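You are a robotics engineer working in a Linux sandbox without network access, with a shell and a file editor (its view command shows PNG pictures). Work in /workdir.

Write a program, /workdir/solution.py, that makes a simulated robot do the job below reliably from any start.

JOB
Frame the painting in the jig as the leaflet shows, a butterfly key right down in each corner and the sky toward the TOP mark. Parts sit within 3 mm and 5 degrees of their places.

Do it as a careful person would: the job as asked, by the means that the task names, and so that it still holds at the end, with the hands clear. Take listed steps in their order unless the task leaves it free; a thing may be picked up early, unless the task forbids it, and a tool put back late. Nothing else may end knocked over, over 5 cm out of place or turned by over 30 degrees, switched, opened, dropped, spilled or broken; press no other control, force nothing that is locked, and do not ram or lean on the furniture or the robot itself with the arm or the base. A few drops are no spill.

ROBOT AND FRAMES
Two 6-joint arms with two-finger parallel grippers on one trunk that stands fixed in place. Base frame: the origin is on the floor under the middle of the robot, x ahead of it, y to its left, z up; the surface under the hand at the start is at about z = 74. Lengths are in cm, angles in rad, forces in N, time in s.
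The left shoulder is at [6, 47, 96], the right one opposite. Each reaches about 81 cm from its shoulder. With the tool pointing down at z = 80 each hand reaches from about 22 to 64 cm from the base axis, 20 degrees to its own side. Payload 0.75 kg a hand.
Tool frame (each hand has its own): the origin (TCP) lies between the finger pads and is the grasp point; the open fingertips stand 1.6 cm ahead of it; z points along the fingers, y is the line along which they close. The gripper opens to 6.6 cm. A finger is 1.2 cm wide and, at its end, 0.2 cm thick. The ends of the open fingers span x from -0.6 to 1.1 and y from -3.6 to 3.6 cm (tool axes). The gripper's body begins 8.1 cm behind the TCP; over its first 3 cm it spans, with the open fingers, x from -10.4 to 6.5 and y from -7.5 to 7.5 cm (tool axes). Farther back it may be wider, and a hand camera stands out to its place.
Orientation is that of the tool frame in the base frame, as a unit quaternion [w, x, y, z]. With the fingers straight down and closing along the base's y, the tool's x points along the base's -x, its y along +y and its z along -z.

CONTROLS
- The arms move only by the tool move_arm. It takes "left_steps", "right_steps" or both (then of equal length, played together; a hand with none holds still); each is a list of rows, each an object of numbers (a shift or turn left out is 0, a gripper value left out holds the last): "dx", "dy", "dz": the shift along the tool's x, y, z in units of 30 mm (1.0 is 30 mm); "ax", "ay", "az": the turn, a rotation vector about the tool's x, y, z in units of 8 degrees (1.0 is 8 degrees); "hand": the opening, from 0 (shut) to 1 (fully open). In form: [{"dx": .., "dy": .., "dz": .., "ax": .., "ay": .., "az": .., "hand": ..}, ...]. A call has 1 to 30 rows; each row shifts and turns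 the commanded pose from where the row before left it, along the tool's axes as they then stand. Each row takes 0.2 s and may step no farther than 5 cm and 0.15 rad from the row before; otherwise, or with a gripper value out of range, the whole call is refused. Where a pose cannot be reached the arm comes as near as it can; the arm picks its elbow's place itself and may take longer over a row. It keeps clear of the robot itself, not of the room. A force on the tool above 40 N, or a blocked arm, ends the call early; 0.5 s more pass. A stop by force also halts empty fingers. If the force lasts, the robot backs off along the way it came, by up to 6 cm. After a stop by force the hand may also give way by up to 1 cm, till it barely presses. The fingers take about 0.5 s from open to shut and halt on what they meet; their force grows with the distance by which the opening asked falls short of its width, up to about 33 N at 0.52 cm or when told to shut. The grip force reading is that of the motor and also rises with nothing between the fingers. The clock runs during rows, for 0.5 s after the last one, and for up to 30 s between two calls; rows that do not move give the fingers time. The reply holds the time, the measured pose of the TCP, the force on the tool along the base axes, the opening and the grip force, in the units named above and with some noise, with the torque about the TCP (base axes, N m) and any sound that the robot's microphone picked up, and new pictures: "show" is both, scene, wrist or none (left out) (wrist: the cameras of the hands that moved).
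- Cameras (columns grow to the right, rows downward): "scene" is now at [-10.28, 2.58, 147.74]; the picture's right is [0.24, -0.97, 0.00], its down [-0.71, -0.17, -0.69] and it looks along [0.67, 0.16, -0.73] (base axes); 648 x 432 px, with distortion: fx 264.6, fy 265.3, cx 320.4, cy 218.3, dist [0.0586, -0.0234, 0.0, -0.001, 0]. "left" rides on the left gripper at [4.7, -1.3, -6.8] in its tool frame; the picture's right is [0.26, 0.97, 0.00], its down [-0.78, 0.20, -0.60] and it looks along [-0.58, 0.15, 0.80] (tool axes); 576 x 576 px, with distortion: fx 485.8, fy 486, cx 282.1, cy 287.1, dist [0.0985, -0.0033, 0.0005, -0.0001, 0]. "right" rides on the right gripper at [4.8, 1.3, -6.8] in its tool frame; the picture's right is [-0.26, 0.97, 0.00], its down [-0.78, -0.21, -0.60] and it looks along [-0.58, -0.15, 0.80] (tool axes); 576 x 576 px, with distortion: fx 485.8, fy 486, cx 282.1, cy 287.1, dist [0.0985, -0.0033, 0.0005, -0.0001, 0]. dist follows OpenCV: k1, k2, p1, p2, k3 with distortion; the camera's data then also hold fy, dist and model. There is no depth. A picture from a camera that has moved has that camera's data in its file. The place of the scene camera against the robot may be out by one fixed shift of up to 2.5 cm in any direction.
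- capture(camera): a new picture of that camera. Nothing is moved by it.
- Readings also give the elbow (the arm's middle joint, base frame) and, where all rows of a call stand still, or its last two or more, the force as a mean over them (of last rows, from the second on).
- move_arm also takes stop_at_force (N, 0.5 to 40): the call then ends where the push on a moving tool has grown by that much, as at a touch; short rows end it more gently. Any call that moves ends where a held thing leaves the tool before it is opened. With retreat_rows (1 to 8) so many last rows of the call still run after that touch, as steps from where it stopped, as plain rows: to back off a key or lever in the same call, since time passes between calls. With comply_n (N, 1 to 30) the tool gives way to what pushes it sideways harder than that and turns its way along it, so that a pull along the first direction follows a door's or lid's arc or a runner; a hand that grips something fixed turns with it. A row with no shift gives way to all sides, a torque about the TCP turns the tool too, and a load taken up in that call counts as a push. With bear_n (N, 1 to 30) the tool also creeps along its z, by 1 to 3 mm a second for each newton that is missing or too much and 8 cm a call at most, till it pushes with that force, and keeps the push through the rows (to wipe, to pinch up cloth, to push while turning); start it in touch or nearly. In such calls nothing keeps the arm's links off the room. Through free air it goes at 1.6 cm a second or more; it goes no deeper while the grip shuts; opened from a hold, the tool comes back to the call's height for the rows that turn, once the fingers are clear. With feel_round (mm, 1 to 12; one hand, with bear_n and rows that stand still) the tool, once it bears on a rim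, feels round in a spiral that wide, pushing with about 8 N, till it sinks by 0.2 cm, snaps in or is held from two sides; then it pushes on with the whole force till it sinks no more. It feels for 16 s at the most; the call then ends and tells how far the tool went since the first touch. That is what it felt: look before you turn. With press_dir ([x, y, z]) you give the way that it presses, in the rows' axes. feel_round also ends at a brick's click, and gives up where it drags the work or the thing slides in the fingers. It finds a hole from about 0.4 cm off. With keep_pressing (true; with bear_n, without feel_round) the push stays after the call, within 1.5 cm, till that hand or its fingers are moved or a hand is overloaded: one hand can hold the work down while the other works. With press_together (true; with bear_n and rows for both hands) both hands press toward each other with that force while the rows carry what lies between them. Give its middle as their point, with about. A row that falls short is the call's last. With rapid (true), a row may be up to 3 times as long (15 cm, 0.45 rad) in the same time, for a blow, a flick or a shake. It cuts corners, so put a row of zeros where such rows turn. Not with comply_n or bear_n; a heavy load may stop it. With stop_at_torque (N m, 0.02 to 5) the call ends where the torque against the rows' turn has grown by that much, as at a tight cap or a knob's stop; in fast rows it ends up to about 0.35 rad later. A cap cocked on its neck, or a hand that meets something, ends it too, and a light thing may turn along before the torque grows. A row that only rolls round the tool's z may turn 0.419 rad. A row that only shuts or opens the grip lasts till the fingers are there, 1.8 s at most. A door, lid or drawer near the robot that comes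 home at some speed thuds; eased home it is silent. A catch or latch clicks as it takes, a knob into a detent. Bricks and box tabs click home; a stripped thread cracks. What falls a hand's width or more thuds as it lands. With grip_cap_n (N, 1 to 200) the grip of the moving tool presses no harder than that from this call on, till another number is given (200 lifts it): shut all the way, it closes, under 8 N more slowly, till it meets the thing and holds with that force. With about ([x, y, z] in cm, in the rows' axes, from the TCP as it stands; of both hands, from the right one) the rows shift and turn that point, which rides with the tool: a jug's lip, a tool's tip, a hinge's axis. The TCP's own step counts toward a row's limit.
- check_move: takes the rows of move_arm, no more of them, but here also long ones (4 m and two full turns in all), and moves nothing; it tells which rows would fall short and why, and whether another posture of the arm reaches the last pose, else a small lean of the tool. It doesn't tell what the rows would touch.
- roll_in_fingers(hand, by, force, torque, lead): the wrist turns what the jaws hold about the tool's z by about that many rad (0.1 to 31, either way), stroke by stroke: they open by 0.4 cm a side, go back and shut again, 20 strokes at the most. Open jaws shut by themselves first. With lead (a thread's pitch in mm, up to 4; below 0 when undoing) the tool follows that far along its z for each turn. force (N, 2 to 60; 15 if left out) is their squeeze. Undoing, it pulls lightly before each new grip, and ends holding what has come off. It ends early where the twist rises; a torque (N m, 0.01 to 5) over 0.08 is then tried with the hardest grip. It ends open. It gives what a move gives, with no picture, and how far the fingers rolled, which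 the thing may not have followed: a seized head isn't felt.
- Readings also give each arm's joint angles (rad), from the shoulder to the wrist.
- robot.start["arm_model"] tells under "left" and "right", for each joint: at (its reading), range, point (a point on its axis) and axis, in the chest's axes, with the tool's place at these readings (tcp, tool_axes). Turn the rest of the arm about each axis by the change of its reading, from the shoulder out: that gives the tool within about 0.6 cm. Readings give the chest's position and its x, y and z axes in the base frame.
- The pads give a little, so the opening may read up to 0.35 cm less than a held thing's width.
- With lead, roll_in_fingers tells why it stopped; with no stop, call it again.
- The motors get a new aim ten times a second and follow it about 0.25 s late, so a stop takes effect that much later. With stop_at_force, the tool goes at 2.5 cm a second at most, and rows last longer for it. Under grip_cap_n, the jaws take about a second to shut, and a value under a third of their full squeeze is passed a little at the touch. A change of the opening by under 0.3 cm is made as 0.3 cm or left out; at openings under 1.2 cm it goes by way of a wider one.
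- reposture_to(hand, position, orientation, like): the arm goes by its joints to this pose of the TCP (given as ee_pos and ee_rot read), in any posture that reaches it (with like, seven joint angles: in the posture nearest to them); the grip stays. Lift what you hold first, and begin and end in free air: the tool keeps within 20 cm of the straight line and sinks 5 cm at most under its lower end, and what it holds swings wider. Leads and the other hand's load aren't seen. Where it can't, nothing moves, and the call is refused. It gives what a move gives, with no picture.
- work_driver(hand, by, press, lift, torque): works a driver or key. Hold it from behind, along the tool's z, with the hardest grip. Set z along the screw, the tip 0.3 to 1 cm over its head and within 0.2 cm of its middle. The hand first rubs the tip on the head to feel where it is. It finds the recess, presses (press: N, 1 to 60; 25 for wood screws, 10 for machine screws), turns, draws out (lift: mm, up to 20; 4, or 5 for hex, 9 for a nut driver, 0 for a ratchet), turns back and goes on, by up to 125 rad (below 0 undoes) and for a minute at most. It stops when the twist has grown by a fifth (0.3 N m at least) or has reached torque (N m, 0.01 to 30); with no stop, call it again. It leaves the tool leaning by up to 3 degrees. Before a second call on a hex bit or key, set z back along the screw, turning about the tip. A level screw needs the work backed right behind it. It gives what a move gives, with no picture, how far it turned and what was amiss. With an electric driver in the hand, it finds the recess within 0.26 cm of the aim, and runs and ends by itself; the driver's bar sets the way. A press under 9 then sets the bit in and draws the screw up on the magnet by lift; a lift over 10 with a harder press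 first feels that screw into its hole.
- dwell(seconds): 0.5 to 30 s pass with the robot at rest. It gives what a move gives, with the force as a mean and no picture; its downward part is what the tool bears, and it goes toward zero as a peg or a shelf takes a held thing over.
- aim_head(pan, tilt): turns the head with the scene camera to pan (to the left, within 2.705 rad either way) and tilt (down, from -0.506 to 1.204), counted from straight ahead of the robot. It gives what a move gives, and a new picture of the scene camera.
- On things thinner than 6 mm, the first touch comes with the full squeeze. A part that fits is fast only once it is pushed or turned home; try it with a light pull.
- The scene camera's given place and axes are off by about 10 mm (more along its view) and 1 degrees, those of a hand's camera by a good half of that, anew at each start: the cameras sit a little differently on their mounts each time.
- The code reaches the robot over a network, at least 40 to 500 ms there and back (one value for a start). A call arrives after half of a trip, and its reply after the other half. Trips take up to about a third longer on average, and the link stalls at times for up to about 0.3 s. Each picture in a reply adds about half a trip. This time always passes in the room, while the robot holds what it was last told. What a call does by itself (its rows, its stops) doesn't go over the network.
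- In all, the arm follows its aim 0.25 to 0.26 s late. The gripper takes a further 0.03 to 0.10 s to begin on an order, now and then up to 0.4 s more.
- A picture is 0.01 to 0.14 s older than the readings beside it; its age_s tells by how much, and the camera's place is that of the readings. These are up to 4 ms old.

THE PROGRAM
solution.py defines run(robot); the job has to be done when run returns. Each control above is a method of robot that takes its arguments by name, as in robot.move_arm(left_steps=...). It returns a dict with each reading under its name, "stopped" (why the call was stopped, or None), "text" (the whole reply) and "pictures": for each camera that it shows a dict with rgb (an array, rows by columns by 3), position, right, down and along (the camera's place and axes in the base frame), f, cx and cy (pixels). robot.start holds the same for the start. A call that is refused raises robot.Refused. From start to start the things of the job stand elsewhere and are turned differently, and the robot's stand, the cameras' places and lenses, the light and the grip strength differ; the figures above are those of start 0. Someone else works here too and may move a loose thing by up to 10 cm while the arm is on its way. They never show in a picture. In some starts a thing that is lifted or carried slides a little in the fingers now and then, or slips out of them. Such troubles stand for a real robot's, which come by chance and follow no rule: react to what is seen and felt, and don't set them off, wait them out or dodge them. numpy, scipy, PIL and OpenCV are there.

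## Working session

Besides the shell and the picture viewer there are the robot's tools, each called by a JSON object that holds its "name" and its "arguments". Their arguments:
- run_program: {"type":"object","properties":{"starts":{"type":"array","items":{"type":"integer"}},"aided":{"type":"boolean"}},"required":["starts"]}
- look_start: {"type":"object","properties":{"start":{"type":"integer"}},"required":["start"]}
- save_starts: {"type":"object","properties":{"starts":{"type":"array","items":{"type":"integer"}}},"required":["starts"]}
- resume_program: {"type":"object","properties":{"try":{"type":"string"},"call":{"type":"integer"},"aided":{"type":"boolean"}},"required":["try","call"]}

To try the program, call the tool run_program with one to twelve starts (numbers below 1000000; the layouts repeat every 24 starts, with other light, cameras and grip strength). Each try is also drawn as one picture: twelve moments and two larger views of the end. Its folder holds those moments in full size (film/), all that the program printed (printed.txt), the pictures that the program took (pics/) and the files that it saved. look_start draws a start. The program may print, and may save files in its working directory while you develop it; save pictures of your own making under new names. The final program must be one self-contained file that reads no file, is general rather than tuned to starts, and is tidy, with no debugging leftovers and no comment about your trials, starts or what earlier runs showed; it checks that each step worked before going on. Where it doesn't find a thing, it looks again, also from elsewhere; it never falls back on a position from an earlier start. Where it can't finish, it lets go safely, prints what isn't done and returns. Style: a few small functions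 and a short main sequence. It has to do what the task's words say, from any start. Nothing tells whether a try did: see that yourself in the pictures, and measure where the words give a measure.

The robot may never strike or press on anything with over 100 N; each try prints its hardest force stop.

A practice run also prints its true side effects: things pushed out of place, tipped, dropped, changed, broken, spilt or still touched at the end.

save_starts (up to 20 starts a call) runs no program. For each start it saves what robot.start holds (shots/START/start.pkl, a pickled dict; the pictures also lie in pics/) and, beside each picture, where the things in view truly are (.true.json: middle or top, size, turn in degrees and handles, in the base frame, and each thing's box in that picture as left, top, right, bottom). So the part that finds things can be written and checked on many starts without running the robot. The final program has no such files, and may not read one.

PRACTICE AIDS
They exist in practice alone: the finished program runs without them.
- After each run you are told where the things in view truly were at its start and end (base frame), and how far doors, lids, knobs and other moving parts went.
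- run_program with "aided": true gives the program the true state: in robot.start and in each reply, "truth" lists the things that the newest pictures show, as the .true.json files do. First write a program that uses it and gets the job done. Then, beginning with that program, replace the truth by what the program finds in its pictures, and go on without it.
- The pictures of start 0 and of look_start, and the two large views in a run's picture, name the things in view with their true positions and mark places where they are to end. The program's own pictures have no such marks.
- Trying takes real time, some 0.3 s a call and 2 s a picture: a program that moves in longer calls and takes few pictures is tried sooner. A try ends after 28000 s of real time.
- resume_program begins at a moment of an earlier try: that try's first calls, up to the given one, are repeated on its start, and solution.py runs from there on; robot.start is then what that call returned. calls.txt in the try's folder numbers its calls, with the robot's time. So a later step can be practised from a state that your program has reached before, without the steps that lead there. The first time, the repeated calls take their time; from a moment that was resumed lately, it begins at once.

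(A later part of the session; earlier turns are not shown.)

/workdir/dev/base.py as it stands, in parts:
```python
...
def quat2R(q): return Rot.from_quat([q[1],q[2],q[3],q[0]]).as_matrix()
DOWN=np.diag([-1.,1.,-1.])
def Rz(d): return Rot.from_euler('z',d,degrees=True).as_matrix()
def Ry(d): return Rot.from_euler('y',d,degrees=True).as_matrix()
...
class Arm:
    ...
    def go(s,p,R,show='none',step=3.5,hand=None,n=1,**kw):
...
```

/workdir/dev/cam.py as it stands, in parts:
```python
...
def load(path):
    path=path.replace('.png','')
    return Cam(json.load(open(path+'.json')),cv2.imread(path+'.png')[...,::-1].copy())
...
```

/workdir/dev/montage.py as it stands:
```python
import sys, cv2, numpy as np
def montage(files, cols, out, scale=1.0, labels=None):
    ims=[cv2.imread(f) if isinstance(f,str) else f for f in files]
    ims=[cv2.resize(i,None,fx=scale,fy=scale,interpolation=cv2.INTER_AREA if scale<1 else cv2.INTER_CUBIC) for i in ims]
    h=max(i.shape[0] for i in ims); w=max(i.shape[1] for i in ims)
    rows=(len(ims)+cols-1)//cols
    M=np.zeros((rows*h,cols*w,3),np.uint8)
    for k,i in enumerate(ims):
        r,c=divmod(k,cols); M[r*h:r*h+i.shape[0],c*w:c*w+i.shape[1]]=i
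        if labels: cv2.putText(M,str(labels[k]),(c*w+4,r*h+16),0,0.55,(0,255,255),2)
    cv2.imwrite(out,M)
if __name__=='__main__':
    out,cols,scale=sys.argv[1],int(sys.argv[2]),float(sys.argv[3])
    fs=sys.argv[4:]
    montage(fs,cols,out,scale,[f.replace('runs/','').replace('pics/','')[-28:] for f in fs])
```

View /workdir/dev/m.png

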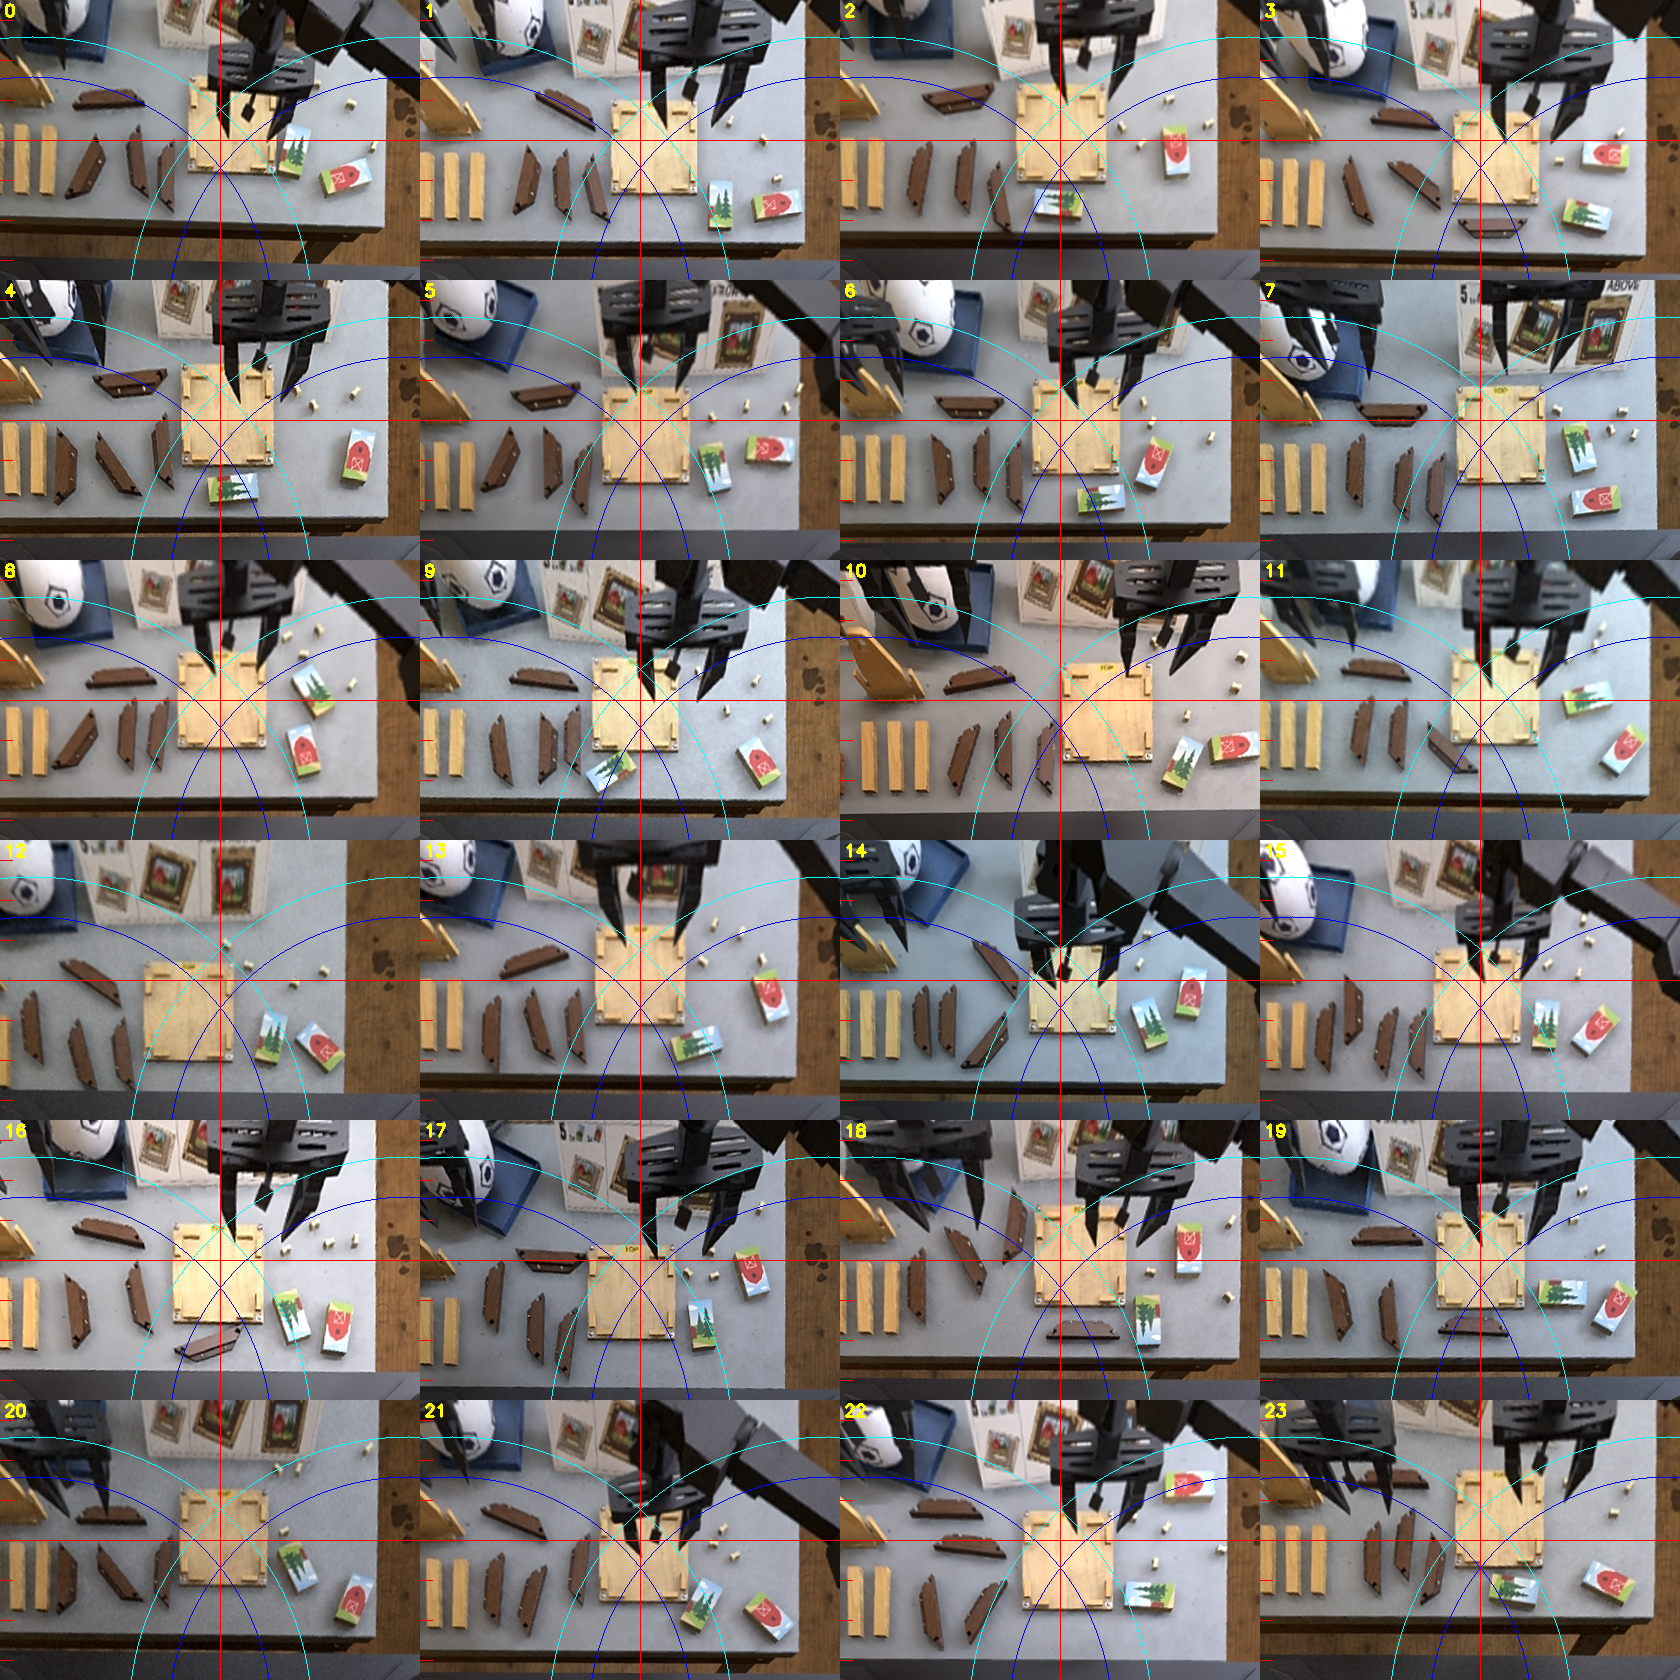

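```bash
cd /workdir; cat > dev/kin.py <<'E'
import numpy as np
from scipy.spatial.transform import Rotation as Rot
def rot(ax,a): return Rot.from_rotvec(np.array(ax,float)*a).as_matrix()
def fk(side,q):
    """q: six joints (without the dummy one)"""
    s=1 if side=='left' else -1
    R=rot([0,0,-s],q[0]); p=np.array([6,47*s,96.])
    R=R@rot([0,1,0],q[1]); p=p+R@[5.955,0,30]
    R=R@rot([0,1,0],q[2]); p=p+R@[0,0,30]
    R=R@rot([0,0,-s],q[3])@rot([0,1,0],q[4])@rot([0,0,-s],q[5])
    return p+R@[0,0,19.98],R
def ik(side,p,R):
    s=1 if side=='left' else -1
    w=np.asarray(p)-19.98*R[:,2]-[6,47*s,96.]
    az=np.arctan2(w[1],w[0]); r=np.hypot(w[0],w[1]); d=np.linalg.norm(w); U=np.hypot(5.955,30); o=np.arctan2(5.955,30)
    c=(d*d-U*U-900)/(2*U*30)
    if abs(c)>1: return None
    e=np.arccos(c); up=np.arctan2(r,w[2])-np.arctan2(30*np.sin(e),U+30*np.cos(e))
    q1,q2=up-o,e+o
    M=(rot([0,0,1],az)@rot([0,1,0],q1+q2)).T@R
    a,b,c=Rot.from_matrix(M).as_euler('ZYZ')
    return np.array([-s*az,q1,q2,-s*a,b,-s*c])
if __name__=='__main__':
    import pickle
    from base import quat2R
    for st in (0,12,20):
        d=pickle.load(open(f'../shots/{st}/start.pkl','rb'))
        for side in ('left','right'):
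            q=np.delete(d['arm_model'][side]['at'],2)
            p,R=fk(side,q); print(p-d[side+'_ee_pos'],np.degrees(Rot.from_matrix(R.T@quat2R(d[side+'_ee_rot'])).as_rotvec()), ik(side,p,R)-q)
E
cd dev; python3 kin.py; cd ..
cat dev/base.py > solution.py; cat >> solution.py <<'E'
LOG=[]
def tool(head,tilt):
    return Rz(head)@Ry(-tilt)@DOWN
def view(A,target,dist,head,tilt):
    R=tool(head,tilt); s=1 if A.side=='left' else -1
    cam=np.array([4.75,-1.3*s,-6.8]); along=np.array([-.58,.15*s,.8])
    p=np.array(target)-R@(cam+along*dist)
    c=A.robot.check_move(**{A.side+'_steps':[dict(dx=0.)]})
    r=A.go(p,R,show='wrist',n=2); LOG.append(r); return r
def run(robot):
    L,R=Arm(robot,'left'),Arm(robot,'right')
    L.go([30,45,100],DOWN)
    J=np.array([41.5,8,75])   # rough jig middle in this layout
    L.go([35,20,100],DOWN)
    for t,d,h,tl in [(J,32,-40,-10),(J,26,-90,0),(J,26,0,0),(J,26,-45,20),(J+[-7,7,0],15,-45,0),(J+[7,7,0],15,-45,5),(J+[7,-7,0],15,-45,15),(J+[-7,-7,0],15,-45,5),(J+[-7,7,0],15,-135,-10),(J+[7,7,0],15,45,-10),(J+[-7,7,0],15,-45,-25),(J+[7,7,0],15,-45,-25)]:
        view(L,t,d,h,tl)
    C=np.array([29.5,35.1,75])
    for t,d,h,tl in [(C,24,-76,-30),(C,22,-76,10),(C+[7,2,0],13,-30,-25),(C+[7,2,0],13,-30,10),(C+[7,2,0],13,-76,0),(C+[7,2,0],13,-120,0),(C+[7,2,0],13,-165,0),(C+[-7,-2,0],13,-76,-10),(C+[-7,-2,0],13,14,0),(C+[-7,-2,0],13,60,0),(C,13,104,0),(C,22,104,0)]:
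        view(L,t,d,h,tl)
    L.go([30,45,100],DOWN)
    K=np.array([51.7,-26,74.8])
    for t,d,h,tl in [(K,13,20,-15),(K,13,20,0),(K,13,60,0),(K,14,60,25),(K,14,-30,25),(K,13,-30,0),(K,13,110,0)]:
        view(R,t,d,h,tl)
    K=np.array([32.5,-25,75])
    for t,d,h,tl in [(K,20,46,-30),(K,18,0,10),(K,18,90,10)]:
        view(R,t,d,h,tl)
    R.go([35,-45,100],DOWN)
    pickle.dump(LOG,open('log.pkl','wb'))
E
```

```text
[ 0.00397462 -0.00932563 -0.02264997] [ 0.08137446 -0.07621584 -0.07056026] [-2.22044605e-16  1.31838984e-16 -2.22044605e-16 -3.50197302e-17
 -2.22044605e-16 -2.22044605e-16]
[-0.03842505 -0.01627409 -0.02328723] [ 0.09889291 -0.06793111 -0.01221501] [ 0.00000000e+00 -1.11022302e-16 -1.11022302e-16  1.09938100e-16
  2.22044605e-16  2.22044605e-16]
[-0.01445894 -0.01431501 -0.00415177] [-0.00118067 -0.06428219 -0.03503852] [-1.11022302e-16  1.11022302e-16 -6.66133815e-16  4.55364912e-18
  4.44089210e-16 -1.11022302e-16]
[ 0.0034338  -0.01168333  0.00658251] [ 0.03195363 -0.11839638  0.07451323] [-1.38777878e-16 -5.55111512e-17 -2.22044605e-16  1.38777878e-17
  0.00000000e+00 -1.11022302e-16]
[ 1.67088236e-05  2.08353825e-03 -3.52775210e-03] [ 0.00295708 -0.03086735 -0.04065871] [ 0.00000000e+00 -1.38777878e-17  2.22044605e-16  1.23599048e-17
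  0.00000000e+00  0.00000000e+00]
[-0.02910485  0.00263685 -0.01604172] [ 0.0230887  -0.0309444   0.01540149] [ 0.00000000e+00  9.71445147e-17 -4.44089210e-16 -9.97465999e-18
  4.44089210e-16  0.00000000e+00]
```

{"name": "run_program", "arguments": {"starts": [12], "aided": true}}

```text
start 12: the program ran to its end; ended at 89 s after 72 calls; force stops 0; side effects: none; picture: runs/005_start12/film.png
truly, at the start (base frame, cm): walnut rail middle [30.1, 24.8, 74.9], turned 8.0 degrees; butterfly key middle [57.7, -1.5, 74.8], turned 54.0 degrees; walnut rail middle [29.5, 35.1, 74.9], turned 14.0 degrees; butterfly key middle [48.6, -18.4, 74.8], turned -110.0 degrees; walnut rail middle [36.3, 47.3, 74.9], turned 5.0 degrees; butterfly key middle [52.7, -7.0, 74.8], turned 71.0 degrees; walnut rail middle [49.0, 31.3, 74.9], turned -124.0 degrees; butterfly key middle [51.7, -26.0, 74.8], turned 60.0 degrees; barn panel middle [32.5, -25.0, 75.0], turned -44.0 degrees; spruce panel middle [34.6, -12.6, 75.0], turned -102.0 degrees; floor slat middle [30.7, 54.3, 74.7], turned -1.0 degrees; floor slat middle [30.7, 60.9, 74.7], turned 1.0 degrees; carrier end middle [46.0, 60.5, 81.5], turned -180.0 degrees; floor slat middle [30.7, 67.5, 74.7], turned 0.0 degrees
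truly, at the end (base frame, cm): walnut rail middle [30.1, 24.8, 74.9], turned 8.0 degrees; butterfly key middle [57.7, -1.5, 74.8], turned 54.0 degrees; walnut rail middle [29.5, 35.1, 74.9], turned 14.0 degrees; butterfly key middle [48.6, -18.4, 74.8], turned -110.0 degrees; walnut rail middle [36.3, 47.3, 74.9], turned 5.0 degrees; butterfly key middle [52.7, -7.0, 74.8], turned 71.0 degrees; walnut rail middle [49.0, 31.3, 74.9], turned -124.0 degrees; butterfly key middle [51.7, -26.0, 74.8], turned 60.0 degrees; barn panel middle [32.5, -25.0, 75.0], turned -44.0 degrees; spruce panel middle [34.6, -12.6, 75.0], turned -102.0 degrees; floor slat middle [30.7, 54.3, 74.7], turned -1.0 degrees
 36.2
left cmd [25.2  44.09 84.25] err [ 0.21 -0.24  0.29] rot [ 0.18  0.09 -0.23] F [2.1, 0.4, 0.4] None 38.2
left cmd [35.3  37.04 79.44] err [-0.07  0.1   0.16] rot [-0.3  -0.04 -0.21] F [-2.2, 0.8, 0.7] None 40.6
left cmd [33.25 38.22 78.06] err [ 0.14 -0.25  0.02] rot [ 0.17  0.68 -0.49] F [2.0, -1.8, -2.1] None 42.3
left cmd [35.19 39.65 78.6 ] err [-0.23 -0.22  0.19] rot [-0.07 -0.09  0.38] F [-2.8, 0.1, 1.6] None 44.5
left cmd [37.33 39.84 78.6 ] err [-0.17 -0.31  0.22] rot [-0.06  0.1   0.1 ] F [-3.3, 0.4, 0.9] None 46.6
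left cmd [39.03 38.45 78.6 ] err [-0.14  0.05  0.16] rot [0.05 0.47 0.63] F [-2.7, 1.5, 0.2] None 48.9
left cmd [21.36 35.   79.03] err [2.32 0.34 0.09] rot [-0.65  0.51 -9.55] F [3.0, -0.7, -2.9] None 52.1
left cmd [19.95 31.79 78.6 ] err [3.69 3.57 0.55] rot [  5.72   8.97 -98.71] F [2.2, -1.0, -2.0] None 53.1
left cmd [21.67 30.36 78.6 ] err [1.96 5.   0.55] rot [   2.06   12.25 -144.55] F [2.3, -0.8, -1.8] None 54.0
left cmd [30.81 32.55 78.6 ] err [-7.23  2.77  0.53] rot [  3.03 -13.69 170.5 ] F [1.2, 0.2, -1.5] None 55.0
left cmd [33.38 27.81 85.8 ] err [-11.57  11.12   1.18] rot [  2.89 -13.58 170.51] F [1.9, -2.0, 0.8] None 56.4
left cmd [ 30.  45. 100.] err [ -7.26 -24.95  -2.01] rot [  2.76 -14.3  171.24] F [-1.4, 3.0, -1.1] None 59.9
right cmd [ 49.82 -25.99  79.  ] err [-0.1  -0.53 -0.08] rot [-0.61  0.07  0.18] F [-5.5, -2.1, 0.7] None 62.6
right cmd [ 48.86 -26.34  78.4 ] err [ 0.08 -0.56 -0.91] rot [-0.99  0.99 -0.19] F [5.3, 2.5, -1.3] None 64.0
right cmd [ 49.74 -28.09  78.4 ] err [-0.24 -0.18 -0.9 ] rot [-1.17  0.65  0.  ] F [2.4, 1.6, -1.9] None 65.9
right cmd [ 48.55 -29.86  77.36] err [-0.08 -0.21 -0.7 ] rot [-1.11  0.69  0.63] F [3.3, 1.1, -2.4] None 67.5
right cmd [ 47.84 -22.85  77.36] err [ 0.05 -0.73 -0.12] rot [-0.98  0.15  0.21] F [-3.0, -3.3, 1.2] None 70.9
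right cmd [ 49.61 -24.04  78.4 ] err [-0.07 -0.45 -0.23] rot [-1.2  -0.04  0.09] F [-4.7, -1.5, 1.3] None 72.4
right cmd [ 52.04 -28.84  78.4 ] err [-0.17 -0.1  -0.11] rot [-0.76  0.11  0.2 ] F [-2.4, -0.1, 0.8] None 77.1
right cmd [ 30.35 -24.78  86.39] err [ 0.48 -0.31 -0.65] rot [-1.19 -0.23  0.43] F [2.6, 3.1, -2.5] None 79.8
right cmd [ 25.58 -23.6   81.5 ] err [ 0.45 -0.41 -0.43] rot [-1.26 -0.1  -0.11] F [2.6, 1.9, -2.4] None 82.4
right cmd [ 31.1  -31.92  81.5 ] err [-0.06 -0.4  -0.05] rot [-0.83 -0.42  0.21] F [-1.9, -1.5, 0.1] None 86.0
right cmd [ 35. -45. 100.] err [-0.26  0.11 -0.52] rot [-0.23  0.69  0.8 ] F [0.1, 0.3, -2.9] None 89.3
```

```bash
cd /workdir; head -22 runs/005_start12/printed.txt; ls runs/005_start12/pics/*.png | wc -l; python3 dev/montage.py dev/m.png 3 1 $(ls runs/005_start12/pics/*_left.png | sed -n 2,13p)
```

```text
left cmd [ 30.  45. 100.] err [ 0.13 -0.22  0.29] rot [-0.11 -0.11  0.  ] F [1.1, -1.5, 2.0] None 1.3
left cmd [ 35.  20. 100.] err [-0.06  0.31 -0.22] rot [ 0.46  0.34 -0.11] F [-2.9, 3.0, -1.4] None 3.5
left cmd [31.33 11.96 95.91] err [ 0.1   0.32 -0.19] rot [ 0.75 -0.16  0.63] F [-2.8, 3.9, -0.8] None 5.4
left cmd [38.9  18.33 89.  ] err [-0.06 -0.07 -0.49] rot [0.89 0.24 0.32] F [2.4, -2.9, -1.5] None 7.6
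left cmd [31.17  5.4  89.  ] err [ 0.2   0.39 -0.25] rot [ 0.92  0.23 -0.23] F [-3.0, 5.5, -0.6] None 11.1
left cmd [29.41 16.41 84.62] err [ 0.03 -0.02 -0.39] rot [1.16 0.35 0.29] F [1.1, -3.0, -2.8] None 13.3
left cmd [31.04 17.12 80.2 ] err [-0.19  0.2   0.11] rot [ 0.17 -0.19 -0.03] F [-2.3, 2.6, 0.0] None 14.6
left cmd [44.73 17.43 79.84] err [-0.2   0.06 -0.08] rot [0.51 0.45 0.29] F [-3.2, 3.1, 0.4] None 16.3
left cmd [44.18  3.98 79.  ] err [-0.18  0.32 -0.29] rot [ 1.    0.52 -0.34] F [-2.8, 3.9, 0.1] None 17.9
left cmd [30.73  3.43 79.84] err [ 0.16  0.27 -1.09] rot [ 1.41  0.19 -0.18] F [2.5, -4.7, -2.4] None 19.4
left cmd [35.94 17.78 80.81] err [-0.08 -0.04 -0.7 ] rot [0.89 0.68 0.3 ] F [3.2, -4.0, -0.9] None 22.8
left cmd [47.06 12.22 80.81] err [-0.29 -0.07 -0.18] rot [ 0.63  0.54 -0.74] F [-5.2, 3.4, 0.6] None 28.6
left cmd [32.85 15.31 81.38] err [ 0.24  0.16 -0.9 ] rot [1.25 0.43 0.74] F [3.9, -3.2, -2.2] None 32.0
left cmd [46.85 15.31 81.38] err [ 0.25 -0.23  1.11] rot [-0.38 -1.13  0.3 ] F [-11.6, 9.4, 5.1] None 33.5
left cmd [26.85 36.23 90.32] err [ 0.25 -0.03  0.08] rot [0.49 0.18 0.92] F [3.0, -1.9, -1.2] None 36.2
left cmd [25.2  44.09 84.25] err [ 0.21 -0.24  0.29] rot [ 0.18  0.09 -0.23] F [2.1, 0.4, 0.4] None 38.2
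left cmd [35.3  37.04 79.44] err [-0.07  0.1   0.16] rot [-0.3  -0.04 -0.21] F [-2.2, 0.8, 0.7] None 40.6
left cmd [33.25 38.22 78.06] err [ 0.14 -0.25  0.02] rot [ 0.17  0.68 -0.49] F [2.0, -1.8, -2.1] None 42.3
left cmd [35.19 39.65 78.6 ] err [-0.23 -0.22  0.19] rot [-0.07 -0.09  0.38] F [-2.8, 0.1, 1.6] None 44.5
left cmd [37.33 39.84 78.6 ] err [-0.17 -0.31  0.22] rot [-0.06  0.1   0.1 ] F [-3.3, 0.4, 0.9] None 46.6
left cmd [39.03 38.45 78.6 ] err [-0.14  0.05  0.16] rot [0.05 0.47 0.63] F [-2.7, 1.5, 0.2] None 48.9
left cmd [21.36 35.   79.03] err [2.32 0.34 0.09] rot [-0.65  0.51 -9.55] F [3.0, -0.7, -2.9] None 52.1
37
```

View /workdir/dev/m.png

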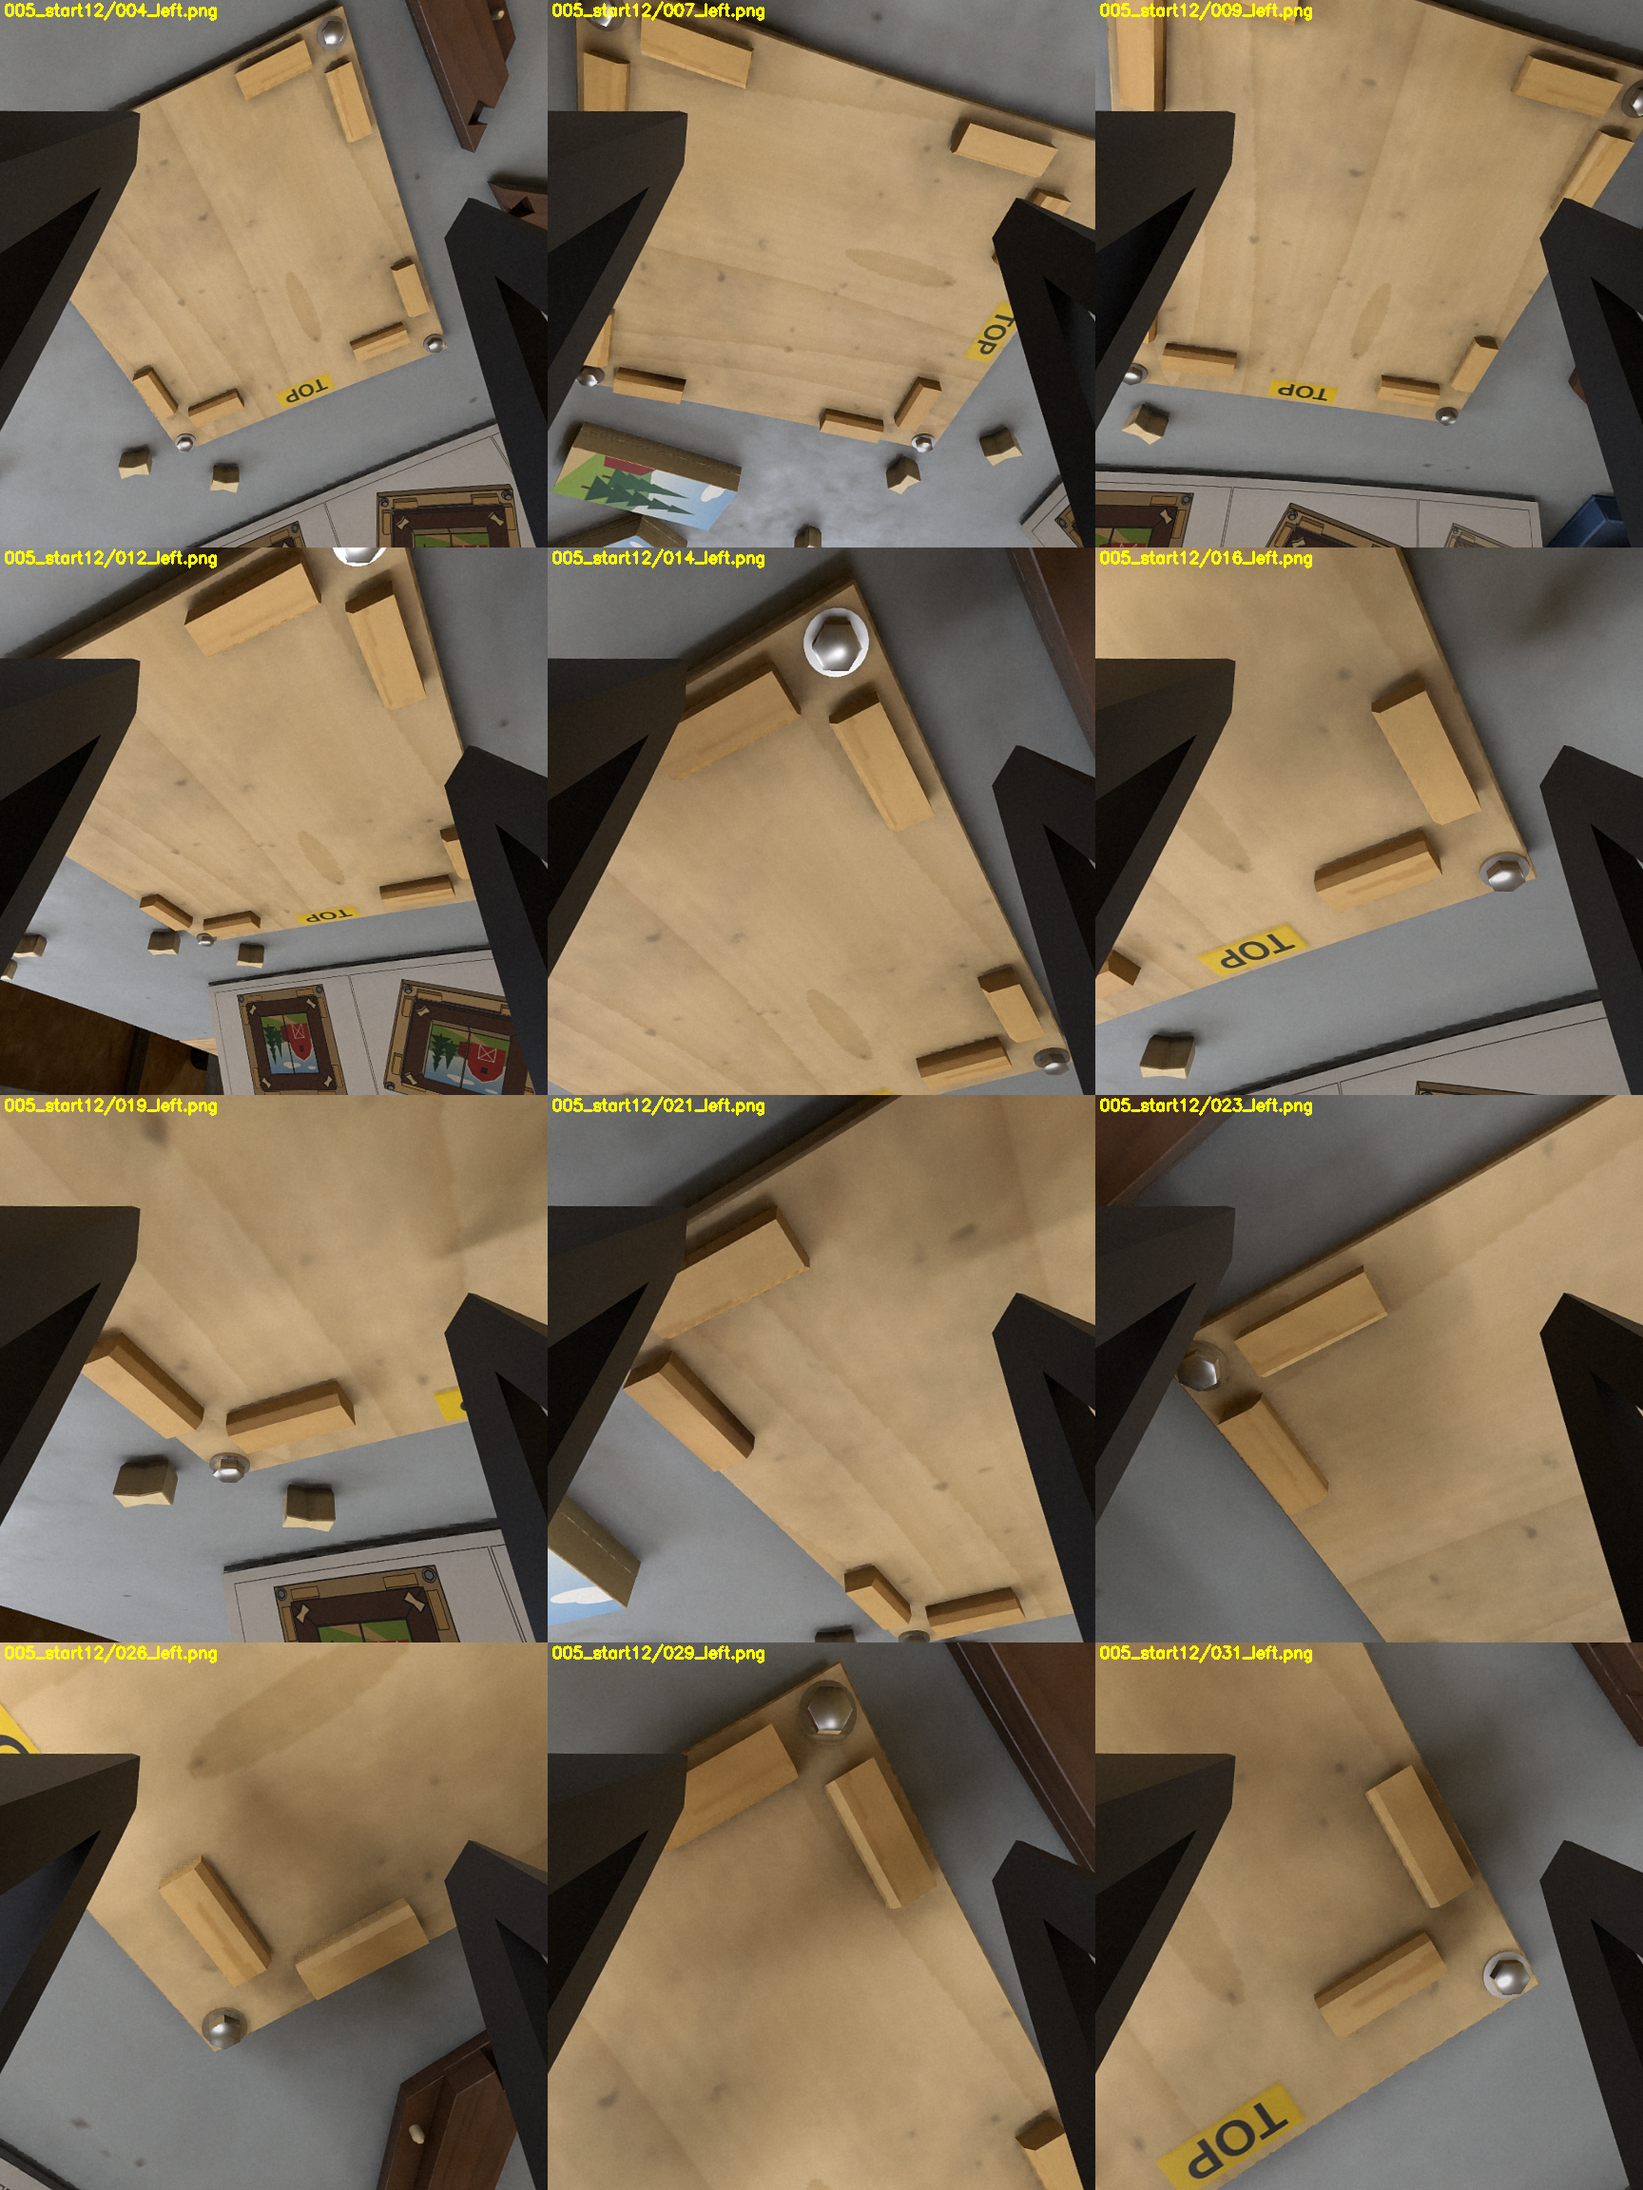

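```bash
cd /workdir; python3 dev/montage.py dev/m.png 3 1 $(ls runs/005_start12/pics/*_left.png | sed -n 14,22p); python3 dev/montage.py dev/m2.png 3 1 $(ls runs/005_start12/pics/*_right.png | sed -n 2,10p)
```

```text
(no output)
```

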